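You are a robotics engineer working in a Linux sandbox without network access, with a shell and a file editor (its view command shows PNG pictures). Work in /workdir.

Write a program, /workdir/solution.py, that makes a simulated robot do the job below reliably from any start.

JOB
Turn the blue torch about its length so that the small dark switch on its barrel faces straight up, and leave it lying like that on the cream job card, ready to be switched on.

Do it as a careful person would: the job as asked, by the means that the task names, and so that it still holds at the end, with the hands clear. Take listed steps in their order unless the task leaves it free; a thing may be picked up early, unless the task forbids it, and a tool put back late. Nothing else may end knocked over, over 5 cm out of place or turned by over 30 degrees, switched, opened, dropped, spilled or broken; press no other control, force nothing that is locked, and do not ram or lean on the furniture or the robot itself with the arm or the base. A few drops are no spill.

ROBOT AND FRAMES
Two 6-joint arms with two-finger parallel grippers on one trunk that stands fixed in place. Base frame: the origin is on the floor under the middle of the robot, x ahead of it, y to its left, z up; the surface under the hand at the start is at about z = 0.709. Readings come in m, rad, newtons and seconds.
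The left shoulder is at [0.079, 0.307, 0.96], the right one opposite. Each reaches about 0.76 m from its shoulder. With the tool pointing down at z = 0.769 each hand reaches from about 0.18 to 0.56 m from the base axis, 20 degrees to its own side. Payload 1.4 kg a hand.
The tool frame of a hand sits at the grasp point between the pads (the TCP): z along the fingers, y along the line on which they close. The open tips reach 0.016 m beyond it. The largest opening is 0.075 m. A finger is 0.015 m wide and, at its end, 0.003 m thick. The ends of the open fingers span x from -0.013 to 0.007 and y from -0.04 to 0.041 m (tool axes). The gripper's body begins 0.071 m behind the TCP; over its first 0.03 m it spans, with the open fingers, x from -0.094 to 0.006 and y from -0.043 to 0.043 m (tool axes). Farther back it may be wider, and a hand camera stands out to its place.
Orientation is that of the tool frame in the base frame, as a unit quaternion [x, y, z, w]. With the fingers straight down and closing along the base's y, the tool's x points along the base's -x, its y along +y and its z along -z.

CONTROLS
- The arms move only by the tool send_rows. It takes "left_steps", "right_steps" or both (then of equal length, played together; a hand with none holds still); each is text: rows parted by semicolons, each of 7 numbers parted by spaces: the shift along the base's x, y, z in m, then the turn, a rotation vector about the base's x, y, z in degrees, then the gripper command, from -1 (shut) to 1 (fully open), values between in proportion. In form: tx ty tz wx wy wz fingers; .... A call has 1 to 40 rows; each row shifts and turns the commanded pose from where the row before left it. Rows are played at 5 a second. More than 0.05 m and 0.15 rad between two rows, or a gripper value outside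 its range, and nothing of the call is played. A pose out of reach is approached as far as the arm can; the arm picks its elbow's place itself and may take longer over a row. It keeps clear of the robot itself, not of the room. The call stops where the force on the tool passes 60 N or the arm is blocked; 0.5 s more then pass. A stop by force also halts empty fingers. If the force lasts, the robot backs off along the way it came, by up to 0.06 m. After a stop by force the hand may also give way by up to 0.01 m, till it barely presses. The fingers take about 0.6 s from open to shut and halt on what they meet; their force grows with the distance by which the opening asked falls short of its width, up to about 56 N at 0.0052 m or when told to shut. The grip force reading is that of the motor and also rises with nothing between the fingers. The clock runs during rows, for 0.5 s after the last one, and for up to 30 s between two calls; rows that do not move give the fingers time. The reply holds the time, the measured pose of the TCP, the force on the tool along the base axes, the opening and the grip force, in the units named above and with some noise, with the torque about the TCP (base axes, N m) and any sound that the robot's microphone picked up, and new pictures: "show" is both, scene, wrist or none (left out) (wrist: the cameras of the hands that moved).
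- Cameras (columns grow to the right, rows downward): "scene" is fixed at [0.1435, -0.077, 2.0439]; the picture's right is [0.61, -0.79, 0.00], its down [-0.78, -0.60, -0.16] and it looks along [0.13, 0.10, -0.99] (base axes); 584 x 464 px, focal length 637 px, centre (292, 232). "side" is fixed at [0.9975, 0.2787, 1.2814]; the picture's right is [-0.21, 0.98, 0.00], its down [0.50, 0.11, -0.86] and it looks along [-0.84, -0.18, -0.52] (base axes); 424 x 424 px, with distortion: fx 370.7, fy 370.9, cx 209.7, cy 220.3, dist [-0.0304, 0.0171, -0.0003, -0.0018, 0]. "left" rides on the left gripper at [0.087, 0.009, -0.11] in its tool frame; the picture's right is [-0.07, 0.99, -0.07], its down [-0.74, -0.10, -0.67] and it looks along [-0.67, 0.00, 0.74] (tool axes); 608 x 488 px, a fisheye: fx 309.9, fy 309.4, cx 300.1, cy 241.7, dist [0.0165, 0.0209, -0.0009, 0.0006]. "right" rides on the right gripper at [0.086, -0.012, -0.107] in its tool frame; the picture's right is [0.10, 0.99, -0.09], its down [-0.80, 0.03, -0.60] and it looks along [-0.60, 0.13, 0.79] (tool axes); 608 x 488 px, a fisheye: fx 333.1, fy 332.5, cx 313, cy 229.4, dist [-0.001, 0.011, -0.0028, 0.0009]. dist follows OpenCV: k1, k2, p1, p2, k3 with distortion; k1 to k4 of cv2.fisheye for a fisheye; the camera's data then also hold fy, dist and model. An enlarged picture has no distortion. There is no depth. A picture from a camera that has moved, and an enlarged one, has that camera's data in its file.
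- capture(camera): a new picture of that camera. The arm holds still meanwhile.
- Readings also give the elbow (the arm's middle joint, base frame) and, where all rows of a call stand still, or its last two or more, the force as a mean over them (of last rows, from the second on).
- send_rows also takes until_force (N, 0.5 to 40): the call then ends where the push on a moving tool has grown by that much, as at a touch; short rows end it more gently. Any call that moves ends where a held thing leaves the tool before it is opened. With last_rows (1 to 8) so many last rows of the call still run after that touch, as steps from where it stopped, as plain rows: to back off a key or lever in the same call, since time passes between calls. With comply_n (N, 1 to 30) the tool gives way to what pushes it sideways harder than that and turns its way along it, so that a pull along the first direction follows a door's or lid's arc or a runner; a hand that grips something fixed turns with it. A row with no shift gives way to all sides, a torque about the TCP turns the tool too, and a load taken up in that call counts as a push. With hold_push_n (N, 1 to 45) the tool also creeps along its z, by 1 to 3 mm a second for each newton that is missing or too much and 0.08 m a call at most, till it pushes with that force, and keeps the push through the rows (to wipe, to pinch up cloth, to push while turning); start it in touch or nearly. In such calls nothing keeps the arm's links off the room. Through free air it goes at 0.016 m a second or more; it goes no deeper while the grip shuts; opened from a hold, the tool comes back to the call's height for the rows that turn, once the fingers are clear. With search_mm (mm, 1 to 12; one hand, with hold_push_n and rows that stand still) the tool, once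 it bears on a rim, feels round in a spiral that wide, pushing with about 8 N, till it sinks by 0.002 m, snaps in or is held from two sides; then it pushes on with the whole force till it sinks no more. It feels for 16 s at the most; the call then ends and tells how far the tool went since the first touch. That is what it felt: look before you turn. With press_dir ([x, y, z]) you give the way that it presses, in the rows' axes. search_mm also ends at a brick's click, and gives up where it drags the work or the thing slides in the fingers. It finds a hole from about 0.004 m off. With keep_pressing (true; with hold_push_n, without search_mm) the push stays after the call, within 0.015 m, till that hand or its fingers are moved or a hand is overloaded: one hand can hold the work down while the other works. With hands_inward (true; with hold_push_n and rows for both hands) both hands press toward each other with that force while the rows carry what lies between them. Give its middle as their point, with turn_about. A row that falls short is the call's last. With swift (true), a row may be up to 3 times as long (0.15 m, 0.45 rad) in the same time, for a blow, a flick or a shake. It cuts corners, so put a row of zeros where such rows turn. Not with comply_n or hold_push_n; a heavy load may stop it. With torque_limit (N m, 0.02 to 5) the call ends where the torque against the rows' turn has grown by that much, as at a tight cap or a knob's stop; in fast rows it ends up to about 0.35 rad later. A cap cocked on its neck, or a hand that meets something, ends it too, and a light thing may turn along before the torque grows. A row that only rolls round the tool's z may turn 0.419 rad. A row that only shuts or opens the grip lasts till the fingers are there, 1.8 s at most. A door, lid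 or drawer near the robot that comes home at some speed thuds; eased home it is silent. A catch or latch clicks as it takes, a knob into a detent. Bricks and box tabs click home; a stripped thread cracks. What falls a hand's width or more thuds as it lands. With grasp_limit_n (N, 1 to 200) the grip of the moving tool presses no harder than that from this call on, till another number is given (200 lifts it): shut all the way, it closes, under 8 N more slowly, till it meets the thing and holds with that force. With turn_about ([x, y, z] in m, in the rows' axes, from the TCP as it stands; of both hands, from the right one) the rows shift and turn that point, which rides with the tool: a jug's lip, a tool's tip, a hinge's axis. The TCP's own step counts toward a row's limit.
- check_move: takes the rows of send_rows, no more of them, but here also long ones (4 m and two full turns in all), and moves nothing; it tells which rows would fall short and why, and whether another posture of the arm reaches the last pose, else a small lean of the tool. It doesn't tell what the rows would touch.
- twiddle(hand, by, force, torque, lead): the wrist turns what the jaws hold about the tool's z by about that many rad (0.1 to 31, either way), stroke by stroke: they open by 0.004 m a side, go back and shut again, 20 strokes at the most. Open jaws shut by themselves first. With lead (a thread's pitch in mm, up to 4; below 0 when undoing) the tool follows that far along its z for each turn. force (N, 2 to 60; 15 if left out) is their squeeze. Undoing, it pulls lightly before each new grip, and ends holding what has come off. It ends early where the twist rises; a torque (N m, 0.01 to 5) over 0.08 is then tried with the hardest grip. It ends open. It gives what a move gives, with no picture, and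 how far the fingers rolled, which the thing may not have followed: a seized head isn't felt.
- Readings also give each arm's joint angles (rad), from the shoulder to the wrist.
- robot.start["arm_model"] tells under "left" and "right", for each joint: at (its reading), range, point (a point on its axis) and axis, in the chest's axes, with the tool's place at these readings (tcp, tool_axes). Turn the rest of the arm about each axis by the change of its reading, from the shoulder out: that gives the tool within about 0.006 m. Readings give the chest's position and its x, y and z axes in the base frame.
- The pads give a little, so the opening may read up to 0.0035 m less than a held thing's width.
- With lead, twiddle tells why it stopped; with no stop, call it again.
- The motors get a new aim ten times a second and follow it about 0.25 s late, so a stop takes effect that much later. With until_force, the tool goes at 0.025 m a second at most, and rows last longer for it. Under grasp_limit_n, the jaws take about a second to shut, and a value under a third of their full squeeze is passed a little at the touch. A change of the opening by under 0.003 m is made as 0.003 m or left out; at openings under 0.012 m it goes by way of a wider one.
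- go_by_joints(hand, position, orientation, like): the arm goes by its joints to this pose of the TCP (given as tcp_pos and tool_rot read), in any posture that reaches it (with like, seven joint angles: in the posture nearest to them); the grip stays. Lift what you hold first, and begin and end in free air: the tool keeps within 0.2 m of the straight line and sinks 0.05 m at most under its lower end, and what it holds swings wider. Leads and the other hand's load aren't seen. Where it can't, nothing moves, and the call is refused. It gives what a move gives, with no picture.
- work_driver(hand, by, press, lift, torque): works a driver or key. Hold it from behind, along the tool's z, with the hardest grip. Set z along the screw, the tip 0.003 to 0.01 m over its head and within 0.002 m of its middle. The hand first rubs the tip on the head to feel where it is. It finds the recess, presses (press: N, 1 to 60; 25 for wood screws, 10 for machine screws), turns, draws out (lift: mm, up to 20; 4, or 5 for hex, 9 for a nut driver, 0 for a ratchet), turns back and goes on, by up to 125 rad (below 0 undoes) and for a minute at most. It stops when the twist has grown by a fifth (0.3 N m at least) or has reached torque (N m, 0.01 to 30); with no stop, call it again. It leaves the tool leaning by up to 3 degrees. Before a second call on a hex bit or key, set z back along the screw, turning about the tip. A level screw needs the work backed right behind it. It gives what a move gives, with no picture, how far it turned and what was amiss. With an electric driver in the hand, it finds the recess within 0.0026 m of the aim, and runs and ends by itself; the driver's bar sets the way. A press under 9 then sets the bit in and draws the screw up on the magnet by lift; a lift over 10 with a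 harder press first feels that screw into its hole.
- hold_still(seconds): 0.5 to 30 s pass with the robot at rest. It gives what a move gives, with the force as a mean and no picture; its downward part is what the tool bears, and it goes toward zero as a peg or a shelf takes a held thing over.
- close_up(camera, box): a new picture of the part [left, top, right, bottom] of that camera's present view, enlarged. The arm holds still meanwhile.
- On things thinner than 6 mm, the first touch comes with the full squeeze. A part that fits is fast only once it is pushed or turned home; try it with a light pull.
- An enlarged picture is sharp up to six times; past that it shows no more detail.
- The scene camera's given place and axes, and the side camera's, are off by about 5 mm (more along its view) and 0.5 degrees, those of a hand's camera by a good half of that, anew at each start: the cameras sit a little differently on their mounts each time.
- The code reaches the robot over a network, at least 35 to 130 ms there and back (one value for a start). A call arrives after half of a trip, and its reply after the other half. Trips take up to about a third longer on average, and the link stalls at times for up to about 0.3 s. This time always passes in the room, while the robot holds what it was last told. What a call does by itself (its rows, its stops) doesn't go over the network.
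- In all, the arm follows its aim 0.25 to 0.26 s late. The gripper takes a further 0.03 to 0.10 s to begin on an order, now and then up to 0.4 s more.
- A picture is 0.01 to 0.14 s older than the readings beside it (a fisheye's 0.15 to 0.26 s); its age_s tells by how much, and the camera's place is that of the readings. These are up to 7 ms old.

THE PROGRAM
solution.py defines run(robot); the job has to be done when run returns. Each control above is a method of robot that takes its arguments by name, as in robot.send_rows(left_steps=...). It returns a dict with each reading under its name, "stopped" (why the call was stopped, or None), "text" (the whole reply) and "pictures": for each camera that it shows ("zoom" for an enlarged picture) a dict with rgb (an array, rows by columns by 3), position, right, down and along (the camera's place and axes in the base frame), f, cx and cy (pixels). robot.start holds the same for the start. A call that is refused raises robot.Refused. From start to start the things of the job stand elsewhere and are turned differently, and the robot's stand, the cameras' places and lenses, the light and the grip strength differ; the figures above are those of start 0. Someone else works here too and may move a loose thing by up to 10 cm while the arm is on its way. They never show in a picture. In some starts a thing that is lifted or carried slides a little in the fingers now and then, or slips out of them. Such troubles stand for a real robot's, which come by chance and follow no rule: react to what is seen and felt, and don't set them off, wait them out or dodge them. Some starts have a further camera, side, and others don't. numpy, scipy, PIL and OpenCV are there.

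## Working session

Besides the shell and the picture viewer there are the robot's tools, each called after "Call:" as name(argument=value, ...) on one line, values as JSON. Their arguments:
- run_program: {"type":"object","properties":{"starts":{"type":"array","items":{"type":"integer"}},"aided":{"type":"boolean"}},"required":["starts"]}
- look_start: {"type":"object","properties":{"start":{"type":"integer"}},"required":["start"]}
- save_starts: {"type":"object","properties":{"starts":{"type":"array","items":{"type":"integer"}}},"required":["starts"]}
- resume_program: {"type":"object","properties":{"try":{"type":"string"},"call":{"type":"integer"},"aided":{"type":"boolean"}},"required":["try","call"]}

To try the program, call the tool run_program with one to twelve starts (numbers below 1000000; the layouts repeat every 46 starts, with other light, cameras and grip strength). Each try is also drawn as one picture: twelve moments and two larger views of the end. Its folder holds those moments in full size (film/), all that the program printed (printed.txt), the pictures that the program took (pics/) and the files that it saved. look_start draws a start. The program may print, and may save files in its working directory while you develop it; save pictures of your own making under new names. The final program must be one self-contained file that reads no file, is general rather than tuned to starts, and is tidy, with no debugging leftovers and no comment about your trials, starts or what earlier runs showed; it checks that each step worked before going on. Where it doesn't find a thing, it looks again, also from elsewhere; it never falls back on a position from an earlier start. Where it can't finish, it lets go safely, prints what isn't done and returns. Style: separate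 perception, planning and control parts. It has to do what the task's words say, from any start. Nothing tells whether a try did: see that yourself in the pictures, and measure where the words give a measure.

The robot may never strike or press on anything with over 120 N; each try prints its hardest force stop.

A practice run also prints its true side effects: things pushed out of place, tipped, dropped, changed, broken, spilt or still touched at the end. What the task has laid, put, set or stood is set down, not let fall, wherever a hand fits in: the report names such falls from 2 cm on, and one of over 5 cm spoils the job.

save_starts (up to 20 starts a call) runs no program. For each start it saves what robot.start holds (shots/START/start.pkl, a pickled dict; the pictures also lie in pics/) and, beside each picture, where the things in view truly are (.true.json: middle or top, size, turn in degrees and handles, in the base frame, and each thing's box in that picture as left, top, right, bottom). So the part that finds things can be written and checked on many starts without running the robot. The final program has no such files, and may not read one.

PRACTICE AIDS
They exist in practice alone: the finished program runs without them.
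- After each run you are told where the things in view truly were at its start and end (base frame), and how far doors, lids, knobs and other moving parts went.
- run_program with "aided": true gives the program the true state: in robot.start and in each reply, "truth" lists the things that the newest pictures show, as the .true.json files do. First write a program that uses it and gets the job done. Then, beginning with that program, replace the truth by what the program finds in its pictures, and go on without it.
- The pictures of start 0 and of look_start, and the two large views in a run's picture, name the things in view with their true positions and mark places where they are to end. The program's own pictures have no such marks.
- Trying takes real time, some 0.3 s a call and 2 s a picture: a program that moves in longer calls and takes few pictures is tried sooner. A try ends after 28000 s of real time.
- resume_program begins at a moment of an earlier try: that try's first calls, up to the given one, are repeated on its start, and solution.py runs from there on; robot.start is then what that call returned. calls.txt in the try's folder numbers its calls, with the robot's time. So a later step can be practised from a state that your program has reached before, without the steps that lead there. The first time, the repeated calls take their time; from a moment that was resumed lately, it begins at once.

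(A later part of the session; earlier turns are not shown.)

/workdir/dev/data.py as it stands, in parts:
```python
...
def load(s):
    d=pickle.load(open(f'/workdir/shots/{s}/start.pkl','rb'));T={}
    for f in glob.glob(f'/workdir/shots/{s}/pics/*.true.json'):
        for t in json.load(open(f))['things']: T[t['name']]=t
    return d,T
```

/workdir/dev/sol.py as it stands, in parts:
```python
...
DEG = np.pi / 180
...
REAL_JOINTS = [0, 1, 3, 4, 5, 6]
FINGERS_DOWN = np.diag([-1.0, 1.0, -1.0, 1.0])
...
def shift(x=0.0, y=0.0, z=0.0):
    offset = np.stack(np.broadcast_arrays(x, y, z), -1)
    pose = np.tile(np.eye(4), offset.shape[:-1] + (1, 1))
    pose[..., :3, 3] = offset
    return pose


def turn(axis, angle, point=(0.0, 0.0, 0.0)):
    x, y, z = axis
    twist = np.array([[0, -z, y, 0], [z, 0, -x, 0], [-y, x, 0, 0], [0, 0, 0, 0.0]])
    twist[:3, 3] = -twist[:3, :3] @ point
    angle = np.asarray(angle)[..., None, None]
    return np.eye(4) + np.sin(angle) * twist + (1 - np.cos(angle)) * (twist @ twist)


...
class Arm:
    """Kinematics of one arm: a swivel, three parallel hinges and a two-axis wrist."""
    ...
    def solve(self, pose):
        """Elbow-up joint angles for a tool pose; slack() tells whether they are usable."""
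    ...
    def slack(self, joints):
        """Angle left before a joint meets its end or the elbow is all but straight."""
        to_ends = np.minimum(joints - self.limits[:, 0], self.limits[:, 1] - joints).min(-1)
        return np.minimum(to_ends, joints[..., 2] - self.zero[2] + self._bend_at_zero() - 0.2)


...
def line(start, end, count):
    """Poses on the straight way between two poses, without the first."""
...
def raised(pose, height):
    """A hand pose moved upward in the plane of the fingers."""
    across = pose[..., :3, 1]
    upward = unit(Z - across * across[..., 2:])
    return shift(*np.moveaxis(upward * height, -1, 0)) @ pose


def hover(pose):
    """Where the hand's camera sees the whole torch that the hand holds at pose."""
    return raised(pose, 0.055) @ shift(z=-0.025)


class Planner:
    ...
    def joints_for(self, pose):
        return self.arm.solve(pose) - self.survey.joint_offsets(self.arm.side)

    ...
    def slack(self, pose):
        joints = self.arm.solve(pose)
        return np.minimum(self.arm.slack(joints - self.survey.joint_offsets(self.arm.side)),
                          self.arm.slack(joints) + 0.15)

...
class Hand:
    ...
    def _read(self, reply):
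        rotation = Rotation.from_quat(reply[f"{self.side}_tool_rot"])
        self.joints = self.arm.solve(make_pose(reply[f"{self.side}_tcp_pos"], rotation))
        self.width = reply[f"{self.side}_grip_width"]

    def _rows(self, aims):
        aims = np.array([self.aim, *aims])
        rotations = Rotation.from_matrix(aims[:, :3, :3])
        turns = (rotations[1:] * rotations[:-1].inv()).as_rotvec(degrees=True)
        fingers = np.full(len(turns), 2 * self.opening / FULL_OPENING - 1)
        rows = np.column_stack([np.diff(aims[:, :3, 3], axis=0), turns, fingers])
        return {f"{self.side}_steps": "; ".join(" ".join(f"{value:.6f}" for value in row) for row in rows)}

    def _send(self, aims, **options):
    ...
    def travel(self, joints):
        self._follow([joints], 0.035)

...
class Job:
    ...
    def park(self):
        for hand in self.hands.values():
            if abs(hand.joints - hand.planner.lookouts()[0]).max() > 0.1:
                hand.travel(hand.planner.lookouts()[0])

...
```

```bash
cd /workdir; cat src/p4_job.py; cat dev/hooks.py; cat dev/build.sh
```

```text
# ======================================================================
# The job
# ======================================================================

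SURVEY_VIEWS = 6
MOST_ROUNDS = 16
ROLL_TOLERANCE = 10 * DEG


class Job:
    def __init__(self, robot):
        self.robot = robot
        arms = {side: Arm(robot.start, side) for side in SIDES}
        self.survey = Survey(arms, min(arm.tool[2, 3] for arm in arms.values()) - 0.22)
        self.hands = {side: Hand(robot, Planner(arm, self.survey)) for side, arm in arms.items()}
        self.fixed_cameras = [camera for camera in robot.start["pictures"] if camera not in SIDES]
        self.calibrated = set()
        self.hand = self.torch = self.card = None
        self.switch_seen = False

    # ---- looking

    def view(self, camera, reply=None):
        picture = (reply or self.robot.capture(camera=camera))["pictures"][camera]
        view = View(camera, picture, self.hands[camera].joints if camera in SIDES else None)
        view.pose = self.survey.camera_pose(view)
        return view

    def park(self):
        for hand in self.hands.values():
            if abs(hand.joints - hand.planner.lookouts()[0]).max() > 0.1:
                hand.travel(hand.planner.lookouts()[0])

    def look_around(self):
        """Views from the fixed cameras, then from one lookout after another."""
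        self.park()
        yield from map(self.view, self.fixed_cameras)
        for hand in sorted(self.hands.values(), key=lambda hand: hand.side not in self.calibrated):
            for lookout in hand.planner.lookouts():
                hand.travel(lookout)
                yield from map(self.view, [hand.side, "scene"])
            self.park()

    def first_look(self):
        """Find card, torch and obstacles well enough to choose an arm."""
        for side in SIDES:
            self.survey.add(self.view(side, self.robot.start))
        for count, view in enumerate(self.look_around(), 1):
            self.survey.add(view)
            if count == 1:
                self.overview = view
            cameras = {view.camera for view in self.survey.views_of("card")}
            if count >= len(self.fixed_cameras) and len(cameras) >= 2 and self.survey.thing("torch"):
                break
        if not (self.survey.thing("card") and self.survey.thing("torch")):
            raise Setback("torch and card were not both found")
        self.adopt_survey()
        self.park()

    def calibrate(self, hand):
        """Learn where this hand truly is from views of the card in several postures."""
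        earlier, good = [hand.joints], 0
        while good < SURVEY_VIEWS and len(earlier) <= 2 * SURVEY_VIEWS:
            card, torch = self.survey.thing("card"), self.survey.thing("torch")
            earlier.append(hand.planner.viewpoint(card, torch, earlier, 0.11 if good else 0.16))
            hand.travel(earlier[-1])
            view = self.view(hand.side)
            self.survey.add(view)
            if view in self.survey.views_of("card"):
                good += 1
            else:
                self.survey.add(self.view("scene"))
        if good < SURVEY_VIEWS / 2:
            raise Setback(f"the {hand.side} hand's camera did not see the card")
        self.calibrated.add(hand.side)
        self.adopt_survey()

    def adopt_survey(self):
        self.card = self.survey.thing("card")
        self.note_torch(self.survey.thing("torch"), self.survey.views_of("torch"))
        self.overview.pose = self.survey.camera_pose(self.overview)
        obstacles = Obstacles(self.overview, self.survey.bench, self.torch)
        for hand in self.hands.values():
            hand.planner.obstacles = obstacles

    def note_torch(self, torch, views):
        """Take a new torch pose. A switch that doesn't show is where it was reckoned to be, or else underneath."""
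        evidence = sum(switch_evidence(view, torch) for view in views)
        roll = switch_roll(evidence)
        self.switch_seen = roll is not None
        if roll is None:
            roll = self.torch.roll if self.torch else nearest_rest(np.angle(evidence @ np.exp(1j * ROLLS)))
            if np.interp(wrap(roll), ROLLS, evidence) < -0.3:
                roll = SWITCH_UP + np.copysign(4 * FLAT, wrap(roll - SWITCH_UP))
        self.torch = replace(torch, roll=wrap(roll))

    def spot_torch(self, view):
        torch = track_torch(view, self.torch) if view.camera in self.calibrated else None
        torch = torch or find_torch(view, self.survey.bench, self.survey.length)
        if torch:
            eye = view.pose[:3, 3]
            lowest = self.survey.bench + RESTING_HEIGHT * torch.length
            height = np.clip(torch.centre[2], lowest - 0.003, lowest + RIM_HEIGHT)
            centre = eye + (torch.centre - eye) * (height - eye[2]) / (torch.centre[2] - eye[2])
            self.note_torch(torch, [view])
            self.torch = replace(self.torch, centre=centre)
        return torch is not None

    def spot_card(self, view):
        corners, whole = find_card(view, self.survey.bench, self.card.size, 0.08)
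        if corners is None or norm(corners.mean(0) - self.card.centre) > 0.25:
            return False
        if whole or self.card.margin(corners).min() < -0.012:
            self.card = replace(Card.between(corners), size=self.card.size)
        return True

    def find_again(self):
        torch_seen = card_seen = False
        for view in self.look_around():
            torch_seen = torch_seen or self.spot_torch(view)
            card_seen = card_seen or self.spot_card(view)
            if torch_seen and card_seen:
                return self.park()
        raise Setback(f"the {'card' if torch_seen else 'torch'} is not to be seen")

    def shortcoming(self):
        if self.card.margin(self.torch.axis_points([0.3, 0.6])).min() < 0.005:
            return "the torch is not lying on the card"
        if not self.switch_seen or abs(self.torch.roll - SWITCH_UP) > ROLL_TOLERANCE:
            return "the switch is not facing up"
        return None

    # ---- handling

    def choose_hand(self):
        def cost(hand):
            return hand.planner.grasps(self.torch, self.card)[0][0] + 2 * (hand.side not in self.calibrated)

        while True:
            hand = min(self.hands.values(), key=cost)
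            if hand is not self.hand:
                self.park()
                self.hand = hand
            if hand.side in self.calibrated:
                return
            self.calibrate(hand)

    def choose_grasp(self):
        costs, grasps = self.hand.planner.grasps(self.torch, self.card)
        for grasp in grasps[np.isfinite(costs)]:
            pose = self.torch.level_pose() @ grasp
            if self.hand.can_reach([hover(pose), pose]):
                return grasp
        raise Setback("no grasp on the torch is within reach")

    def pick(self):
        hand = self.hand
        for _ in range(4):
            grasp, expected = self.choose_grasp(), self.torch
            hand.travel(hand.planner.joints_for(hover(expected.level_pose() @ grasp)))
            if not self.spot_torch(self.view(hand.side)):
                raise Setback("the torch is no longer where it was")
            if norm(self.torch.landmarks() - expected.landmarks()).max() < 0.012:
                if abs(wrap(self.torch.roll - expected.roll)) < FLAT / 2:
                    break
        barrel = 2 * BARREL_RADIUS * self.torch.length
        hand.open_to(barrel + 0.003)
        rise = TIP_DEPTH + barrel / 2 + 0.006
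        hand.settle(raised(self.torch.level_pose() @ grasp, rise), 0.002)
        expected = self.torch
        if not self.spot_torch(self.view(hand.side)) or norm(self.torch.centre - expected.centre) > 0.008:
            raise Setback("the torch is not under the fingers")
        pose = self.torch.level_pose() @ grasp
        hand.settle(raised(pose, rise - 0.006), 0.0008)
        left = hand.sink(pose, unit(pose[:3, 3] - raised(pose, 1)[:3, 3]))
        if left > 0.005:
            raise Setback("the fingers did not get down round the barrel")
        hand.shut()
        self.check_grip()
        return np.linalg.solve(self.torch.pose(), hand.pose)

    def check_grip(self):
        if not 0.14 < self.hand.width / self.torch.length < 0.21:
            raise Setback("the torch is not in the fingers")

    def watch_load(self, hold):
        """See how the torch sits in the fingers and whether the card is still in its place."""
        self.torch = Torch.at(self.hand.pose @ np.linalg.inv(hold), self.torch.length)
        self.check_grip()
        view = self.view(self.hand.side)
        torch = track_torch(view, self.torch)
        if torch:
            self.note_torch(torch, [view])
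        if not self.spot_card(view):
            any(self.spot_card(self.view(camera)) for camera in self.fixed_cameras)
        return np.linalg.solve(self.torch.pose(), self.hand.pose)

    def choose_place(self, hold, height):
        costs, places = self.hand.planner.placements(hold, self.torch, self.card)
        for place in places[np.isfinite(costs)][:40]:
            way = line(self.torch.pose(), shift(z=height) @ place, 8) @ hold
            if self.hand.planner.slack(way).min() > 0 and self.hand.can_reach([*way, place @ hold]):
                return place, way
        raise Setback("no place on the card is within reach")

    def place(self, hold):
        hand = self.hand
        on_card = self.card.margin(self.torch.centre) > 0.02
        height = TURN_HEIGHT if on_card else CARRY_HEIGHT
        level = self.survey.bench + RESTING_HEIGHT * self.torch.length + height
        hand.settle(shift(z=max(level - self.torch.centre[2], 0.01)) @ hand.pose, 0.003)
        hold = self.watch_load(hold)
        for _ in range(3):
            place, way = self.choose_place(hold, height)
            card, carried = self.card, hold
            hand.glide(way)
            hold = self.watch_load(hold)
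            if norm(self.card.centre - card.centre) < 0.008 and abs(hold - carried)[:3, :3].max() < 0.1:
                break
        hand.settle(shift(z=0.008) @ place @ hold, 0.002)
        self.check_grip()
        hand.sink(shift(z=-0.02) @ place @ hold, -Z)
        self.torch = Torch.at(place, self.torch.length)
        self.let_go()
        view = self.view(hand.side)
        self.spot_card(view)
        if not self.spot_torch(view):
            raise Setback("the torch did not stay where it was put")

    def let_go(self):
        hand = self.hand
        if hand.opening == 0:
            hand.open_to(min(hand.width + 0.008, FULL_OPENING))
        pose = hand.pose
        hand.glide([raised(pose, 0.03), hover(pose)])
        hand.open_to(FULL_OPENING)

    def do(self):
        """Gives None when the job is seen to be done, else what is missing."""
        self.first_look()
        problem = None
        for _ in range(MOST_ROUNDS):
            try:
                if problem:
                    self.find_again()
                problem = None
                self.choose_hand()
                self.place(self.pick())
                if not self.shortcoming():
                    self.find_again()
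                    if not self.shortcoming():
                        return None
            except Setback as setback:
                problem = str(setback)
                print(f"Retrying: {problem}.")
                self.let_go()
        return self.shortcoming() or problem


def run(robot):
    problem = Job(robot).do()
    print(f"Not done: {problem}." if problem else "The torch lies on the card with its switch up.")


# ---- practice logging (not part of the program)
import pickle as _pk, traceback as _tb, time as _time, sys as _sys
np.set_printoptions(precision=4, suppress=True, linewidth=200)
_run = run
_S = dict(truth={}, clock=0, views=[], moves=[], job=None, reply=None)
_OPT = dict()
def _mm(v): return str(np.round(np.asarray(v) * 1e3, 1))
def _dg(v): return str(np.round(np.asarray(v) / DEG, 1))
def _note(r):
    for t in r.get('truth', []): _S['truth'][t['name']] = t
    _S['clock'] = r.get('clock', _S['clock'])
class _Robot:
    def __init__(s, robot):
        s.r = robot; s.start = dict(robot.start); s.Refused = robot.Refused; _note(s.start)
        if _OPT.get('noside'): s.start['pictures'] = {k: v for k, v in s.start['pictures'].items() if k != 'side'}
    def __getattr__(s, n):
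        def f(**kw):
            r = getattr(s.r, n)(**kw); _note(r)
            if n == 'send_rows': _S['reply'] = r
            ex = [l for l in r['text'].split('\n') if not l.startswith(('left_', 'right_', 'chest', 'clock')) and 'joints allow' not in l]
            if n != 'capture' and (r['stopped'] or ex) and (n != 'check_move' or len(r) > 4): print('   !', n, r['stopped'], str(ex)[:220])
            return r
        return f
def _wrap(cls, name, after):
    old = getattr(cls, name)
    def new(s, *a, **k):
        out = old(s, *a, **k); after(s, out, *a, **k); return out
    setattr(cls, name, new)
def _terr(t):
    T = _S['truth'].get('torch'); s = f"{np.round(t.centre, 3)} yaw {t.yaw / DEG:.1f} pitch {t.pitch / DEG:.1f} roll {t.roll / DEG:.1f}"
    if T: s += f" | err {_mm(t.centre - T['centre'])} {wrap(t.yaw - (T['yaw'] + 180) * DEG) / DEG:.1f} tilt {T['tilt']}"
    return s
def _v(s, out, camera, picture, joints=None):
    s.n = len(_S['views']); j = _S['job']
    _S['views'].append(dict(camera=camera, picture=picture, joints=joints, truth=dict(_S['truth']), view=s, by=_sys._getframe(3).f_code.co_name,
                            torch=j.torch and vars(j.torch), card=j.card and vars(j.card), bench=j.survey.bench, width=j.hands[camera].width if camera in SIDES else 0))
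_wrap(View, '__init__', _v)
_wrap(Job, '__init__', lambda s, o, r: _S.update(job=s))
_wrap(Job, 'note_torch', lambda s, o, t, v: print(f"[{_S['clock']:.0f}] v{v[-1].n if v else ''} {v[-1].camera if v else ''} torch", _terr(s.torch), '' if s.switch_seen else 'unseen', f'sc {DEBUG[-1][1]:.2f}' if DEBUG else ''))
def _c(s, o, v):
    T = _S['truth'].get('job card'); print(f"      v{v.n} {v.camera} card {o}", np.round(s.card.centre, 3), _dg(s.card.yaw), f"| err {_mm(s.card.centre - T['centre'])}" if T else '')
_wrap(Job, 'spot_card', _c)
def _a(s, o):
    T = _S['truth']; V = s.survey.values
    print('survey bench %.4f L %.4f' % (s.survey.bench, s.survey.length), s.card.size, *([f"| err card {_mm(s.card.centre - T['job card']['centre'])} size {_mm(s.card.size - T['job card']['size'][:2])} L {s.survey.length / T['torch']['size'][0]:.3f}"] if 'job card' in T else []))
    for h in s.calibrated: print('  ', h, _dg(V[h]), _mm(V['mount', h][:3]), _dg(V['mount', h][3:]))
_wrap(Job, 'adopt_survey', _a)
_wrap(Job, 'choose_grasp', lambda s, g: print(f"grasp {s.hand.side} pitch {np.arcsin(g[0, 2]) / DEG:.0f} lean {angle_about(X, Z, -g[:3, 2]) / DEG:.0f} flip {g[0, 0] > 0} x {g[0, 3] / s.torch.length + .5:.2f}"))
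def _f(s): return f"F {_S['reply'][s.side + '_ft_force']} w {s.width:.4f}"
_wrap(Hand, 'settle', lambda s, o, p, *a, **k: print('      settle', _mm(s.pose[:3, 3] - p[:3, 3]), _f(s)))
_wrap(Hand, 'sink', lambda s, o, p, *a, **k: print('      sink', _mm(s.pose[:3, 3] - p[:3, 3]), _f(s), _S['truth'].get('torch', {}).get('foot_top_z', '')))
_wrap(Hand, 'shut', lambda s, o: print('      shut %.3f L' % (s.width / _S['job'].torch.length), _f(s)))
_send = Hand._send
def _logsend(s, aims, **k):
    m = dict(side=s.side, q0=s.joints, aim0=s.arm.solve(s.aim), aims=s.arm.solve(np.array(aims)), opening=s.opening, by=[_sys._getframe(i).f_code.co_name for i in (1, 2, 3)])
    try: _send(s, aims, **k)
    finally: _S['moves'].append(dict(m, q1=s.joints, width=s.width, F=_S['reply'][s.side + '_ft_force'], clock=_S['clock'], pose=s.pose, torch=_S['truth'].get('torch')))
Hand._send = _logsend
def run(robot):
    t0 = _time.process_time()
    try: _run(_Robot(robot))
    except BaseException: _tb.print_exc(file=_sys.stdout)
    for v in _S['views']: v['pose'] = v.pop('view').pose
    j = _S['job']
    _pk.dump(dict(start=robot.start, views=_S['views'], moves=_S['moves'], values={k: v for k, v in j.survey.values.items() if not isinstance(k, View)}), open('log.pkl', 'wb'))
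    print('clock', _S['clock'], 'cpu %.0f' % (_time.process_time() - t0), 'views', len(_S['views']), 'moves', len(_S['moves']))
    print(' ' * 2500)
MOST_ROUNDS = min(MOST_ROUNDS, _OPT.get('rounds', 6))
#!/bin/bash
# build.sh [hooks]
cd /workdir && cat src/p[0-9]_*.py > dev/sol.py
if [ -n "$1" ]; then cat dev/sol.py dev/$1.py > solution.py; fi
```

```bash
cd /workdir; ls runs; cat runs/008_start3/printed.txt | grep -v '^ *$' | cut -c1-200 | head -70; cat dev/data.py; cat dev/t_plan.py
```

```text
003_start1
003_start3
004_start21
004_start3
004_start32
005_start21
006_start21
007_start21
008_start0
008_start21
008_start3
  add left ['torch'] set() 0.1
  add right ['card', 'torch'] {'torch'} 2.8
  add scene ['card', 'torch'] {'card', 'torch'} 2.1
  add side ['card', 'torch'] {'card', 'torch'} 1.3
[6] v3 side torch [0.401 0.085 0.743] yaw 8.2 pitch 2.9 roll 20.9 | err [-2.4 -0.7 -4.4] 0.2 tilt 0  
survey bench 0.6941 L 0.1654 [0.1407 0.0999] | err card [-1.5 -1.3 -0.9] size [-0.3 -0.1] L 0.984
  add right ['card'] {'card'} 1.4
  add right ['card', 'torch'] {'card', 'torch'} 2.5
  add right ['card'] {'card'} 0.8
  add right ['card'] {'card'} 6.9
  add right ['card'] {'card'} 4.0
  add right ['card', 'torch'] {'card', 'torch'} 3.1
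[33] v9 right torch [0.397 0.087 0.745] yaw 8.0 pitch 3.0 roll 19.9 | err [-5.6  1.2 -1.5] -0.0 tilt 0  
survey bench 0.6974 L 0.1643 [0.1401 0.0994] | err card [-5.   1.7  2.4] size [-0.9 -0.6] L 0.978
   right [ 0.2  0.1  0.4  0.4  0.  -0.3] [-1.2  2.5  1.2] [ 0.  -0.2 -0.1]
   ! check_move None ['every row is in reach']
grasp right pitch 18 lean 0 flip False x 0.45
[38] v10 right torch [0.398 0.091 0.748] yaw 8.3 pitch 3.7 roll 20.3 | err [-5.   5.5  1.1] 0.3 tilt 0  sc 0.99
      settle [1.3 1.1 0.6] F [0.8, 2.0, 1.5] w 0.0333
[41] v11 right torch [0.4   0.091 0.748] yaw 8.0 pitch 3.5 roll 20.2 | err [-3.4  4.8  0.6] 0.0 tilt 0  sc 0.96
      settle [-2.7 -2.9 -5. ] F [3.3, 4.4, -0.6] w 0.0333
      sink [1.3 1.2 4.1] F [-2.6, -3.2, 1.5] w 0.0333 [0.724, 0.769]
      shut 0.178 L F [-4.4, -5.4, 1.8] w 0.0292
      settle [-1.2 -1.1 -0.4] F [4.5, 5.9, -2.3] w 0.0292
[58] v12 right torch [0.397 0.091 0.76 ] yaw 8.1 pitch 4.0 roll 24.8 | err [-4.7  5.   0.8] 0.1 tilt 1  sc 0.79
      v12 right card False [ 0.291 -0.063  0.697] -77.3 | err [-5.   1.7  2.4]
      v13 scene card True [ 0.291 -0.063  0.697] -77.2 | err [-5.   1.7  2.4]
   ! check_move None ['every row is in reach']
[62] v14 right torch [ 0.291 -0.067  0.765] yaw 68.0 pitch 2.6 roll 12.9 | err [-5.   2.8 -1.3] -0.0 tilt 7  sc 0.97
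      v14 right card False [ 0.291 -0.063  0.697] -77.2 | err [-5.   1.7  2.4]
      v15 scene card True [ 0.291 -0.063  0.697] -77.2 | err [-5.   1.7  2.4]
      settle [ 0.8  0.6 -0.5] F [-3.7, -1.8, 0.3] w 0.0292
      sink [ 0.2 -0.8 18.7] F [-2.3, -2.6, 7.4] w 0.0290 [0.694, 0.741]
      v16 right card True [ 0.291 -0.061  0.697] -77.5 | err [-4.7  4.1  2.4]
[74] v16 right torch [ 0.291 -0.07   0.716] yaw 67.6 pitch 2.5 roll 20.5 | err [-4.6  4.  -1.5] 0.6 tilt 0  sc 0.89
[78] v17 scene torch [ 0.292 -0.072  0.714] yaw 67.9 pitch 3.2 roll 23.5 | err [-3.9  1.6 -2.9] 0.9 tilt 0  sc 0.89
      v17 scene card True [ 0.291 -0.063  0.697] -77.2 | err [-5.   1.7  2.4]
The torch lies on the card with its switch up.
clock 78.4 cpu 7 views 18 moves 35
import pickle,json,glob
import numpy as np
def load(s):
    d=pickle.load(open(f'/workdir/shots/{s}/start.pkl','rb'));T={}
    for f in glob.glob(f'/workdir/shots/{s}/pics/*.true.json'):
        for t in json.load(open(f))['things']: T[t['name']]=t
    return d,T
import sys,time
from sol import *
from data import load
O=[]
for s in range(36):
    d,T=load(s);t=T['torch'];c=T['job card']
    arms={h:Arm(d,h) for h in SIDES};sv=Survey(arms,c['centre'][2]);L=t['size'][0]/1.012
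    card=Card(np.array(c['centre']),c['yaw']*DEG,np.array(c['size'][:2]))
    to=Torch(np.array(t['centre'])-[0,0,.002],(t['yaw']+180)*DEG,3*DEG,L,(18-t['tilt'])*DEG)
    t0=time.time();ob=Obstacles(View('scene',d['pictures']['scene']),card.centre[2],to);line_=f'{s:2d} {time.time()-t0:.1f}'
    H=(ob.field==0).sum(2)-1;im=cv2.applyColorMap(np.uint8(np.sqrt(H/27)*255),cv2.COLORMAP_VIRIDIS);im=cv2.resize(im,None,fx=2,fy=2,interpolation=0)
    px=lambda P:np.int32((P-ob.corner)[:,1::-1]/ob.CELL*2)
    cv2.polylines(im,[px(card.landmarks())],True,(255,255,255));cv2.polylines(im,[px(to.landmarks())],True,(255,255,255),2)
    for h in SIDES:
        P=Planner(arms[h],sv);P.obstacles=ob;t0=time.time();cs,gs=P.grasps(to,card)
        if not np.isfinite(cs[0]): line_+=f' | {h[0]} none'+' '*56;continue
        g=gs[0];hold=turn(X,-to.roll)@g;pc,ps=P.placements(hold,to,card);e=Torch.at(ps[0],L);G=to.level_pose()@g;H_=ps[0]@hold
        cv2.polylines(im,[px(e.landmarks())],True,(0,0,255) if h=='right' else (0,255,0),1)
        line_+=f" | {h[0]} {cs[0]:4.1f} p{np.arcsin(g[0,2])/DEG:3.0f}{'f' if g[0,0]>0 else ' '} l{angle_about(X,Z,-g[:3,2])/DEG:3.0f} sw{wrap(e.yaw-to.yaw)/DEG:3.0f} m{np.round(card.margin(e.axis_points([.24,.97])).min()*1e3):3.0f} o{norm((e.centre-card.centre)[:2])*1e3:2.0f} sl{P.slack(G):.2f} {P.slack(H_):.2f} cl{P.clearance(G)*1e3:3.0f}{P.clearance(H_)*1e3:3.0f}"
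    print(line_);im=im[::-1,::-1].copy();cv2.putText(im,str(s),(3,14),0,.5,(255,255,255));O.append(im)
cv2.imwrite('c.png',np.vstack([np.hstack(O[i:i+6]) for i in range(0,36,6)]))
```

```bash
cd /workdir/dev; cat > t_moves.py <<'E'
import pickle, sys, numpy as np
np.set_printoptions(precision=2, suppress=True, linewidth=220, floatmode='fixed')
D=np.pi/180
L=pickle.load(open(f'../runs/{sys.argv[1]}/log.pkl','rb'))
a,b=(int(sys.argv[2]),int(sys.argv[3])) if len(sys.argv)>2 else (0,999)
for i,m in enumerate(L['moves']):
    if a<=i<b:
        print(i,m['by'][2][:6].ljust(6),len(m['aims']),'dq',np.clip((m['q1']-m['q0'])/D,-9,9),'lag',(m['aims'][-1]-m['q1'])/D,'F',np.round(m['F']).astype(int))
E
python3 t_moves.py 008_start3
```

```text
0 park   11 dq [-9.00 -9.00  9.00  9.00 -0.07 -9.00] lag [-0.09 -0.16  0.39  0.14 -0.06 -0.26] F [4 0 2]
1 park   12 dq [-9.00 -9.00  9.00  5.27  0.79 -9.00] lag [-0.27 -0.55  0.66  0.11 -0.04 -0.55] F [1 1 0]
2 calibr 12 dq [ 9.00  9.00  9.00 -9.00  9.00  9.00] lag [ 0.03 -0.08  0.95 -0.37  0.59  0.10] F [1 2 1]
3 calibr 11 dq [-9.00  9.00 -9.00  9.00 -9.00 -9.00] lag [-0.25  0.57 -0.18  0.24 -0.39 -0.46] F [-4 -3  1]
4 calibr 20 dq [-9.00 -9.00  9.00 -9.00 -9.00 -9.00] lag [-0.23 -0.57  0.41 -0.19 -0.31 -0.36] F [1 0 1]
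5 calibr 10 dq [-3.30  1.10  9.00 -9.00  9.00  9.00] lag [-0.08  0.42  0.14 -0.30  0.37  0.11] F [2 0 2]
6 calibr 14 dq [ 9.00  9.00 -9.00  9.00  7.15 -9.00] lag [ 0.15  0.41 -0.23 -0.11  0.43 -0.34] F [-5 -3 -1]
7 calibr 29 dq [-9.00 -9.00  9.00 -9.00 -9.00  9.00] lag [-0.29 -0.43  0.80 -0.71 -0.60  0.36] F [2 1 1]
8 pick   15 dq [ 9.00  9.00 -9.00  9.00  9.00 -9.00] lag [-0.06  1.06 -0.91  0.45  0.39 -0.31] F [-5 -5  0]
9 do     2 dq [ 0.04 -0.07  0.08 -0.20  0.15 -0.23] lag [-0.10  1.14 -0.99  0.65  0.24 -0.08] F [2 2 0]
10 settle 6 dq [-0.56  6.56 -2.12 -4.05 -0.47 -0.70] lag [-0.29  1.08 -0.83  0.27 -0.04 -0.18] F [1 2 2]
11 settle 3 dq [-0.04  0.20  1.65 -1.26  0.60  0.30] lag [-0.33  1.45 -1.25  0.76  0.23  0.24] F [1 2 1]
12 settle 3 dq [-0.07  0.53 -1.61  1.09 -0.34 -0.03] lag [-0.22  1.29 -1.46  0.67 -0.35 -0.30] F [-5 -6  2]
13 settle 3 dq [ 0.02  0.12 -0.11 -0.51  0.01 -0.03] lag [-0.09  0.11 -0.16  0.08  0.01 -0.20] F [1 1 0]
14 settle 3 dq [-0.03 -0.05  0.13 -0.07  0.01  0.08] lag [-0.09 -0.03  0.13  0.07 -0.03 -0.22] F [3 2 0]
15 settle 3 dq [ 0.09  0.04  1.09 -0.08  0.05 -0.28] lag [-0.09 -0.22 -0.49  0.35 -0.10 -0.20] F [ 3  4 -1]
16 sink   3 dq [-0.14  0.47 -0.35 -0.83 -0.23  0.28] lag [-0.16  0.84 -0.00 -0.54 -0.09  0.20] F [-7 -8  1]
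17 sink   3 dq [ 0.09  0.33  0.24 -0.89  0.02  0.05] lag [ 0.00  0.94  0.08 -0.41  0.37 -0.35] F [-2 -2  2]
18 sink   3 dq [-0.05  0.44  0.18 -0.79 -0.01 -0.06] lag [-0.09  0.95  0.19 -0.36  0.38 -0.29] F [0 1 2]
19 sink   3 dq [ 0.05  0.43  0.49 -0.92  0.01  0.05] lag [-0.05  0.99 -0.04 -0.17  0.37 -0.34] F [0 0 2]
20 sink   3 dq [-0.06  0.01  0.07 -0.01  0.07 -0.06] lag [-0.09  1.04 -0.08 -0.25  0.30 -0.28] F [-3 -3  2]
21 pick   4 dq [ 0.03  0.15 -0.27  0.13  0.01  0.03] lag [-0.12  0.89  0.19 -0.37  0.30 -0.31] F [-4 -5  2]
22 settle 3 dq [-0.02 -0.43 -0.61  2.34 -0.02 -0.01] lag [-0.14 -0.90 -1.40  0.29 -0.07  0.06] F [-1 -2 -3]
23 settle 3 dq [-0.00 -0.44 -0.87 -0.57  0.10  0.05] lag [-0.10 -1.21 -0.76  0.02 -0.10  0.06] F [ 3  4 -3]
24 settle 3 dq [-0.07 -0.55  1.19  0.09 -0.43 -0.07] lag [-0.01 -0.98 -0.60  0.66 -0.08 -0.07] F [ 4  6 -2]
25 place  18 dq [-1.23 -9.00  9.00 -9.00 -8.47 -9.00] lag [-0.13 -0.80  0.31 -0.83 -0.09 -0.26] F [ 1  3 -3]
26 settle 5 dq [-2.34  7.50 -0.12 -5.45 -4.69 -0.82] lag [-0.40  0.67 -0.68 -0.74 -0.52 -0.61] F [-2 -1  0]
27 settle 3 dq [-0.53  0.83 -0.63  0.25 -0.95 -0.58] lag [-0.13  0.40 -0.34 -0.41 -0.01 -0.37] F [-4 -2  0]
28 sink   3 dq [ 0.21  0.79  0.70 -1.76  0.45  0.07] lag [ 0.22  0.43  0.08 -0.48  0.65  0.29] F [0 0 1]
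29 sink   3 dq [ 0.26  0.70 -0.27 -0.25  0.52  0.44] lag [-0.10  0.74 -0.30 -1.27  0.07 -0.15] F [-1 -3  2]
30 sink   3 dq [-0.24 -0.03  0.28 -0.40 -0.24 -0.04] lag [-0.10  1.78  0.07 -1.92 -0.23 -0.61] F [-2 -3  7]
31 place  2 dq [-0.00 -0.08 -0.04  0.12 -0.00 -0.00] lag [-0.10  1.86  0.11 -2.04 -0.23 -0.61] F [0 0 0]
32 let_go 9 dq [-0.22 -9.00 -1.83  9.00 -0.08 -0.16] lag [-0.02 -0.58 -0.40  0.22  0.04 -0.32] F [ 1  0 -2]
33 place  2 dq [-0.08 -0.06 -0.25  0.45 -0.08 -0.33] lag [ 0.06 -0.51 -0.15 -0.23  0.12  0.01] F [-1  2 -2]
34 park   19 dq [-9.00 -9.00 -9.00  9.00  4.62  9.00] lag [-0.03 -0.27 -0.34 -0.35  0.47  0.44] F [ 0  0 -2]
```

```bash
cd /workdir/dev; cat > x_id.py <<'E'


import pickle
def run(robot):
    job = Job(robot); job.park()
    h = job.hands['right']; P = h.planner
    pose = shift(0.40, 0.05, job.survey.bench + 0.17) @ turn(Y, -18 * DEG) @ FINGERS_DOWN
    h.travel(P.joints_for(pose))
    log = []
    def step(tag, dq, rows, tail=0):
        a0 = h.arm.solve(h.aim); q0 = h.joints
        aims = list(h.arm.pose(np.linspace(a0, a0 + np.array(dq) * DEG, rows + 1)[1:]))
        aims += [aims[-1]] * tail
        r = robot.send_rows(**h._rows(aims)); h._read(r); h.aim = aims[-1]
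        log.append(dict(tag=tag, a=h.arm.solve(h.aim), q=h.joints, t=r['clock'], F=r['right_ft_force'], J=r['right_joint angles']))
    E = np.eye(6)
    for i in range(4): step('rest', np.zeros(6), 1)
    for j in (0, 1, 2, 3, 4):
        for s in (1, -1, 1):
            for i in range(10): step(f'small{j}', E[j] * s * 0.3, 1)
        step(f'back{j}', -E[j] * 3, 8)
    for j in (1, 2):
        for rows in (1, 3, 8):
            for s in (1, 1, -1, -1, 1.5, -1.5, 1.5, -1.5, 2.5, -2.5): step(f'big{j}_{rows}', E[j] * s, rows)
    pickle.dump(log, open('id.pkl', 'wb'))
E
./build.sh x_id
```

```text
(no output)
```

Call:
run_program(starts=[3], aided=true)

```text
start 3: the program ran to its end; ended at 221 s after 222 calls; force stops 0; side effects: none; picture: runs/009_start3/film.png
truly, at the start (base frame, m): torch middle [0.403, 0.086, 0.747], turned -172.0 degrees; job card middle [0.296, -0.065, 0.695], turned -77.0 degrees; dark green tray middle [0.409, 0.186, 0.71], turned -172.0 degrees; shaft blank middle [0.397, 0.134, 0.703], turned -82.0 degrees; shaft blank middle [0.524, -0.231, 0.858], turned 179.0 degrees; shaft blank middle [0.535, -0.217, 0.864], turned 177.0 degrees; shaft blank middle [0.54, -0.251, 0.858], turned -10.0 degrees; shaft blank middle [0.558, -0.245, 0.869], turned 0.0 degrees; shaft blank middle [0.577, -0.214, 0.871], turned -177.0 degrees; red parts bin middle [0.478, 0.4, 0.72], turned -163.0 degrees; shaft blank middle [0.625, -0.19, 0.864], turned 88.0 degrees; driving dog middle [0.425, -0.315, 0.7], turned 165.0 degrees; shaft blank middle [0.62, -0.252, 0.859], turned -10.0 degrees; dog thumb screw middle [0.46, -0.324, 0.7], turned to 0.0 degrees (shut 0.0, open 810.0); shaft blank middle [0.62, -0.284,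 0.858], turned -13.0 degrees; shaft blank middle [0.63, -0.278, 0.865], turned -16.0 degrees
truly, at the end (base frame, m): torch middle [0.403, 0.086, 0.747], turned -172.0 degrees; job card middle [0.296, -0.065, 0.695], turned -77.0 degrees; shaft blank middle [0.397, 0.134, 0.703], turned -82.0 degrees; dark green tray middle [0.409, 0.186, 0.71], turned -172.0 degrees; shaft blank middle [0.535, -0.217, 0.864], turned 177.0 degrees; shaft blank middle [0.524, -0.231, 0.858], turned 179.0 degrees; shaft blank middle [0.577, -0.214, 0.871], turned -177.0 degrees; shaft blank middle [0.625, -0.19, 0.864], turned 88.0 degrees; shaft blank middle [0.54, -0.251, 0.858], turned -10.0 degrees; yellow gauge case lid middle [0.7, -0.04, 0.723], turned to -0.0 degrees (shut 0.0, open 110.0); shaft blank middle [0.558, -0.245, 0.869], turned 0.0 degrees; yellow gauge case middle [0.7, -0.04, 0.707], turned -161.0 degrees; steel shaft stand middle [0.438, 0.503, 0.714], turned -178.0 degrees; red parts bin middle [0.478, 0.4, 0.72], turned -163.0 degrees; shaft blank middle [0.62, -0.252, 0.859], turned -10.0 degrees; driving dog middle [0.425, -0.315, 0.7], turned 165.0 degrees
truly, parts that move: dog thumb screw turns from 0 (shut) to 810 (open) degrees: 0 at the start, 0 to 0 on the way, 0 at the end; yellow gauge case lid turns from 0 (shut) to 110 (open) degrees: -0 at the start, -0 to -0 on the way, -0 at the end
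```

```bash
cd /workdir/dev; cat > t_id.py <<'E'
import pickle, numpy as np, cv2
D=np.pi/180
L=pickle.load(open('../runs/009_start3/id.pkl','rb'))
np.set_printoptions(precision=2, suppress=True, linewidth=220, floatmode='fixed')
for l in L[:4]: print((l['a']-l['q'])/D)
tags=list(dict.fromkeys(l['tag'] for l in L))
for t in tags:
    if t[:3] in('sma','big'):
        j=int(t[5] if t[0]=='s' else t[3]); I=[i for i,l in enumerate(L) if l['tag']==t]
        print(t,'dq ',' '.join('%4d'%round((L[i]['q'][j]-L[i-1]['q'][j])/D*100) for i in I))
        print(t,'lag',' '.join('%4d'%round((L[i]['a'][j]-L[i]['q'][j])/D*100) for i in I))
E
python3 t_id.py
```

```text
[ 0.05  1.04 -1.13  0.16  0.37  0.06]
[ 0.04  1.04 -1.13  0.16  0.37  0.06]
[ 0.04  1.05 -1.14  0.17  0.37  0.06]
[ 0.04  1.05 -1.14  0.17  0.37  0.06]
small0 dq    22    8   42   23   36   28   29   41   27   27  -10  -25  -15  -36  -39  -22  -36  -32  -37  -33   18   18   29   38   25   32   28   19   38   26
small0 lag   12   33   21   28   21   23   24   13   16   18   -2   -7  -23  -17   -9  -17  -12   -9   -2    1   12   24   25   17   21   19   21   32   24   28
small1 dq     3    0   -1   75   25    2   57   18   16   44   -2   -3    2   -1   -2    3  -29  -46    0  -42   -7   16  -12   12    4    5   21   30   46   19
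small1 lag   37   67   98   53   59   87   61   73   88   74   47   19  -13  -41  -69 -102 -102  -86 -115 -103  -66  -51   -9    9   35   60   69   69   54   66
small2 dq    29   52   18   11   12   17   22   46   16   41  -16  -15   -2  -55   17  -56  -37   -4  -24  -18    5   42    5   34   34   13   21   -1   48   37
small2 lag   43   21   32   51   68   81   89   73   86   74   60   45   17   41   -6   20   26   -1   -7  -20    5   -8   16   12    7   23   31   62   44   36
small3 dq    13   40  -17   49   50   28   -4    8   85   12    5   37 -132   -1   18  -49  -68  -12  -49  -13   22   -7   59   29    5   83   11   31   -4   35
small3 lag  -35  -44    2  -16  -36  -34    0   23  -32  -14  -49 -116  -14  -42  -90  -71  -33  -51  -32  -49  -41   -3  -32  -31   -5  -58  -39  -39   -5  -10
small4 dq     0   10   32    7   61   14    0   64   -1   78  -19    2  -25  -25  -33    1  -32  -68  -24  -16   10    6   24    1   35   23   -9   65   18   41
small4 lag   15   35   33   56   25   41   71   37   67   20    8  -24  -29  -34  -30  -61  -59  -21  -27  -41  -21    2    8   37   32   39   78   43   55   44
big1_1 dq    33   67   33  -21    8   -5    1  -17   38   -3
big1_1 lag   39   72  -60 -139    3 -142    8 -125   87 -159
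big1_3 dq   -37   47   -8  -43    2  -12    5   -5  112  -64
big1_3 lag  -21   32  -59 -116   33 -105   40 -105   33 -152
big1_8 dq    -1   35  -12  -47   -1   -5   21  -25  109  -74
big1_8 lag  -51   14  -74 -127   24 -120    9 -116   25 -151
big2_1 dq   119   94  -71  -51  113  -72    0    2  147 -206
big2_1 lag  105  110   81   31   68  -10  139  -13   89   44
big2_3 dq    84   98 -137  -18   40  -38  130  -88   82 -151
big2_3 lag   60   61   97   15  125   12   31  -31  136   36
big2_8 dq    66   83  -55  -96  116  -99   50  -97  208 -187
big2_8 lag   70   87   42   37   71   20  120   67  108   44
```

```bash
cd /workdir/dev; cat > t_id2.py <<'E'
import pickle, numpy as np
from sol import *
from data import load
D=np.pi/180
L=pickle.load(open('../runs/009_start3/id.pkl','rb'))
arm=Arm(load(3)[0],'right')
np.set_printoptions(precision=2, suppress=True, linewidth=220, floatmode='fixed')
f=lambda v,k=100:' '.join('%4d'%round(x*k) for x in v)
for i,l in enumerate(L):
    if l['tag']=='small3':
        p=L[i-1]; J=np.array(l['J'])[REAL_JOINTS]
        print('dq',f((l['q']-p['q'])/D),'| lag',f((l['a']-l['q'])/D),'| dp',f(arm.pose(l['q'])[:3,3]-arm.pose(p['q'])[:3,3],1e4),'| da',f(arm.pose(l['a'])[:3,3]-arm.pose(p['a'])[:3,3],1e4),'| t %.2f'%(l['t']-p['t']), '|',f((J-l['q'])/D))
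E
python3 t_id2.py
```

```text
dq   -5    9  -15   13   -9   -3 | lag   -5  -49   32  -35    5    1 | dp    1   -1   -1 | da   -9   -9   -1 | t 0.70 |   -3    1    8  -11   -4    1
dq   -6    0    2   40  -10    0 | lag    0  -49   29  -44   15    0 | dp  -11  -14   -2 | da   -9   -9   -1 | t 0.80 |   14    1    6    1    7    1
dq    4   -4   12  -17   10    2 | lag   -4  -45   17    2    5   -2 | dp    1    2   -2 | da   -9   -9   -1 | t 0.70 |   -2   -7    6   -5   -4   -1
dq    2   -1   -6   49    6   -5 | lag   -7  -44   23  -16   -1    3 | dp  -12  -13    2 | da   -9   -9   -1 | t 0.80 |   -4    5    1   -2  -10    5
dq    2    2  -11   50   -8    7 | lag   -8  -45   33  -36    7   -4 | dp  -14   -9    2 | da   -9   -9   -1 | t 0.70 |    6   -8   12  -12   -2   -2
dq   -7    5   -2   28   -1   -4 | lag   -1  -50   35  -34    8    0 | dp   -4  -13   -4 | da   -9   -9   -1 | t 0.80 |    2   -2    3  -12    0    1
dq    3  -12   17   -4    1    4 | lag   -5  -38   17    0    7   -4 | dp   -5   -1    2 | da   -9   -9   -1 | t 0.70 |   10   11   -3    4   -1   -2
dq   10    3   -9    8    1   -2 | lag  -14  -40   26   23    7   -2 | dp   -5    6    2 | da   -9   -9   -1 | t 0.80 |    0   -3    6   -3   -2    0
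dq   -9    8  -12   85   -3    0 | lag   -5  -48   38  -32   10   -2 | dp  -17  -28   -3 | da   -9   -9   -1 | t 0.70 |   10    0    7   -8    2    0
dq    4  -11   23   12    8   -5 | lag  -10  -37   14  -14    2    2 | dp  -11  -10   -2 | da   -9   -9   -1 | t 0.90 |   -6   11  -17    8   -6    5
dq    0    0  -13    5   -8    0 | lag  -10  -37   26  -49   10    2 | dp    1    5    6 | da    9    9    1 | t 0.70 |    5   11  -21   15    2    5
dq   -1   16  -61   37    9    9 | lag   -9  -52   86 -116    1   -7 | dp   10    6   14 | da    9    9    1 | t 0.80 |    6   -5   17  -11   -7   -4
dq    4   -7   58 -132    1   -5 | lag  -13  -45   28  -14    0   -2 | dp   18   23  -18 | da    9    9    1 | t 0.70 |    2    2   -1   12    3    1
dq    1   -2    3   -1    0    1 | lag  -14  -43   24  -42    0   -3 | dp   -1    0    0 | da    9    9    1 | t 0.80 |    1    4   -4   14    3    0
dq  -12   -5  -63   18  -15    7 | lag   -2  -37   87  -90   15  -10 | dp   21   14   33 | da    9    9    1 | t 0.70 |    2    9    2    1    7   -6
dq    6   10    7  -49   17    0 | lag   -8  -47   79  -71   -3  -10 | dp   11   11  -10 | da    9    9    1 | t 0.80 |   -3   -1    0   -7  -11   -7
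dq    2   -9   35  -68   -6   -2 | lag  -10  -39   44  -33    4   -8 | dp    7   12   -7 | da    9    9    1 | t 0.70 |    6    8  -11    9    7   -4
dq   -1   10  -22  -12    8   -4 | lag   -9  -48   66  -51   -4   -4 | dp   12    8    3 | da    9    9    1 | t 0.80 |   -4   -2   11   -7  -12    0
dq   -2  -15   31  -49    1    6 | lag   -8  -33   34  -32   -5  -10 | dp    7    5   -1 | da    9    9    1 | t 0.90 |   -3    1   -9   13   -2   -6
dq   -1    3    1  -13   -8   -1 | lag   -6  -36   33  -49    3   -9 | dp    2    4   -3 | da    9    9    1 | t 0.80 |   -1    9  -10   14    7   -4
dq    2    3  -10   22   -1   -8 | lag   -9  -40   42  -41    4   -1 | dp   -5   -3    1 | da   -9   -9   -1 | t 0.80 |    8    6   -1    4    8    3
dq   -5   -8   48   -7    0   10 | lag   -4  -32   -6   -3    4  -12 | dp  -10  -16  -16 | da   -9   -9   -1 | t 0.90 |    2   13  -19   17    7   -7
dq    7    8  -24   59    7    0 | lag  -11  -39   17  -32   -3  -11 | dp  -13   -8    3 | da   -9   -9   -1 | t 0.70 |   -5    6    4   -2    0   -6
dq    2    7  -20   29   -1   -8 | lag  -13  -45   36  -31   -2   -4 | dp   -4   -2    3 | da   -9   -9   -1 | t 0.80 |    4   -1   12   -8    1    1
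dq    2   -1   -4    5    0    2 | lag  -15  -44   39   -5   -3   -6 | dp   -1    1    2 | da   -9   -9   -1 | t 0.70 |    3    0   16  -12    1    0
dq   -1   11  -13   83   -2   -3 | lag  -14  -55   52  -58   -1   -3 | dp  -21  -23   -5 | da   -9   -9   -1 | t 0.80 |    4  -11   29  -27    2    3
dq   -6  -15   22   11   -1    7 | lag   -8  -40   30  -39    0  -10 | dp   -5  -12    2 | da   -9   -9   -1 | t 0.70 |   -1    4   -4    3   -8   -4
dq    5    0  -14   31    0   -5 | lag  -13  -39   43  -39    0   -5 | dp   -7   -2    6 | da   -9   -9   -1 | t 0.80 |    5    4    5    1    4    1
dq    7    5   17   -4    1    9 | lag  -20  -44   26   -5   -1  -14 | dp   -9   -1  -12 | da   -9   -9   -1 | t 0.80 |   -1   -1    5   -1    3   -8
dq   -3   -2   -2   35   -2  -11 | lag  -17  -42   28  -10    1   -3 | dp   -8  -12    2 | da   -9   -9   -1 | t 0.70 |    1    1    7   -7    5    3
```

```bash
cd /workdir/dev; cat > x_id2.py <<'E'


import pickle
def run(robot):
    job = Job(robot); job.park()
    rng = np.random.default_rng(1)
    log = []
    for side, x, y, pitch, yaw in [('right', .40, .05, 18, 8), ('right', .30, -.06, 18, 60), ('right', .55, .05, 46, 10), ('left', .42, .08, 18, 0), ('left', .62, .10, 46, -10)]:
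        job.park()
        h = job.hands[side]; P = h.planner
        pose = shift(x, y, job.survey.bench + 0.13) @ turn(Z, yaw * DEG) @ turn(Y, -pitch * DEG) @ FINGERS_DOWN
        print(side, P.slack(pose), P.slack(hover(pose)))
        for rep in range(3):
          for variant in 'ABCD':
            q = P.joints_for(hover(pose))
            h.travel(P.joints_for(shift(*rng.uniform([-.05, -.04, 0], [0, .04, .03])) @ hover(pose)) + rng.normal(size=6) * 0.01); h.travel(q)
            jump = np.append(rng.uniform(-.003, .003, 2), 0); last = h.pose; errs = []
            for i, hh in enumerate([44, 38, 33, 29, 27, 26, 22, 18, 14, 10, 6, 3, 0]):
                t = shift(*(jump * (i > 2))) @ raised(pose, hh * 1e-3)
                e = last[:3, 3] - h.pose[:3, 3]
                g, w = dict(A=(1, 0), B=(.6, 0), C=(0, .8), D=(.4, .5))[variant]
                a = h.aim.copy()
                a[:3, :3] = t[:3, :3] @ last[:3, :3].T @ a[:3, :3]
                a[:3, 3] += t[:3, 3] - last[:3, 3] + e * [g, g, .6 * (i < 6)]
                if w:
                    qa = h.arm.solve(a); J = (h.arm.pose(qa + np.eye(6)[3:5] * 1e-4)[:, :2, 3] - a[:2, 3]) / 1e-4
                    qa[3:5] += np.linalg.solve(J.T, e[:2]) * w; a = h.arm.pose(qa)
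                h._send(list(line(h.aim, a, 4 if i == 0 else 2))); last = t
                errs.append(np.append((h.pose[:3, 3] - t[:3, 3]) * 1e3, Rotation.from_matrix(h.pose[:3, :3] @ t[:3, :3].T).magnitude() / DEG))
            log.append((side, x, variant, np.array(errs)))
    pickle.dump(log, open('id.pkl', 'wb'))
E
./build.sh x_id2; cat > t_id3.py <<'E'
import pickle,sys,numpy as np
np.set_printoptions(precision=1, suppress=True, linewidth=220, floatmode='fixed')
L=sum([pickle.load(open(f'../runs/{r}/id.pkl','rb')) for r in sys.argv[1:]],[])
for v in sorted({l[2] for l in L}):
    E=np.array([l[3] for l in L if l[2]==v])
    print(v,'xy rms',np.sqrt((E[:,:,:2]**2).mean((0,2))),'max',abs(E[:,:,:2]).max((0,2)))
    print('  z mean',E[:,:,2].mean(0),'max',abs(E[:,:,2]).max(0),'rot',E[:,-1,3].mean().round(1),E[:,-1,3].max().round(1))
E
```

```text
(no output)
```

Call:
run_program(starts=[3], aided=true)

```text
start 3: the program ran to its end; ended at 982 s after 906 calls; force stops 0; side effects: none; picture: runs/010_start3/film.png
truly, at the start (base frame, m): torch middle [0.403, 0.086, 0.747], turned -172.0 degrees; job card middle [0.296, -0.065, 0.695], turned -77.0 degrees; dark green tray middle [0.409, 0.186, 0.71], turned -172.0 degrees; shaft blank middle [0.397, 0.134, 0.703], turned -82.0 degrees; shaft blank middle [0.524, -0.231, 0.858], turned 179.0 degrees; shaft blank middle [0.535, -0.217, 0.864], turned 177.0 degrees; shaft blank middle [0.54, -0.251, 0.858], turned -10.0 degrees; shaft blank middle [0.558, -0.245, 0.869], turned 0.0 degrees; shaft blank middle [0.577, -0.214, 0.871], turned -177.0 degrees; red parts bin middle [0.478, 0.4, 0.72], turned -163.0 degrees; shaft blank middle [0.625, -0.19, 0.864], turned 88.0 degrees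; driving dog middle [0.425, -0.315, 0.7], turned 165.0 degrees; shaft blank middle [0.62, -0.252, 0.859], turned -10.0 degrees; dog thumb screw middle [0.46, -0.324, 0.7], turned to 0.0 degrees (shut 0.0, open 810.0); shaft blank middle [0.62, -0.284, 0.858], turned -13.0 degrees; shaft blank middle [0.63, -0.278, 0.865], turned -16.0 degrees
truly, at the end (base frame, m): torch middle [0.403, 0.086, 0.747], turned -172.0 degrees; job card middle [0.296, -0.065, 0.695], turned -77.0 degrees; yellow gauge case lid middle [0.7, -0.04, 0.723], turned to -0.0 degrees (shut 0.0, open 110.0); yellow gauge case middle [0.7, -0.04, 0.707], turned -161.0 degrees; dark green tray middle [0.409, 0.186, 0.71], turned -172.0 degrees; shaft blank middle [0.397, 0.134, 0.703], turned -82.0 degrees; shaft blank middle [0.613, -0.203, 0.864], turned 90.0 degrees; shaft blank middle [0.514, -0.25, 0.858], turned -177.0 degrees; shaft blank middle [0.532, -0.269, 0.858], turned -6.0 degrees; shaft blank middle [0.525, -0.237, 0.864], turned -178.0 degrees; shaft blank middle [0.566, -0.23, 0.871], turned -174.0 degrees; shaft blank middle [0.55, -0.263, 0.869], turned 3.0 degrees; red parts bin middle [0.478, 0.4, 0.72], turned -163.0 degrees; driving dog middle [0.425, -0.315, 0.7], turned 165.0 degrees; shaft blank middle [0.417, -0.483, 0.699], turned -176.0 degrees; shaft blank middle [0.612, -0.266, 0.858], turned -8.0 degrees
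truly, parts that move: dog thumb screw turns from 0 (shut) to 810 (open) degrees: 0 at the start, 0 to 0 on the way, 0 at the end; yellow gauge case lid turns from 0 (shut) to 110 (open) degrees: -0 at the start, -0 to -0 on the way, -0 at the end; feed handwheel turns from -720 (shut) to 720 (open) degrees: 0 at the start, 0 to 0 on the way, 0 at the end
right 0.7486722623301147 0.49974375116536063
right 0.9305751619529463 0.8506071012962056
right 0.7650357002220203 0.7657772170775736
left 0.9624078135543428 0.7018119819060097
left 0.9181900260842533 0.9342875228302523
```

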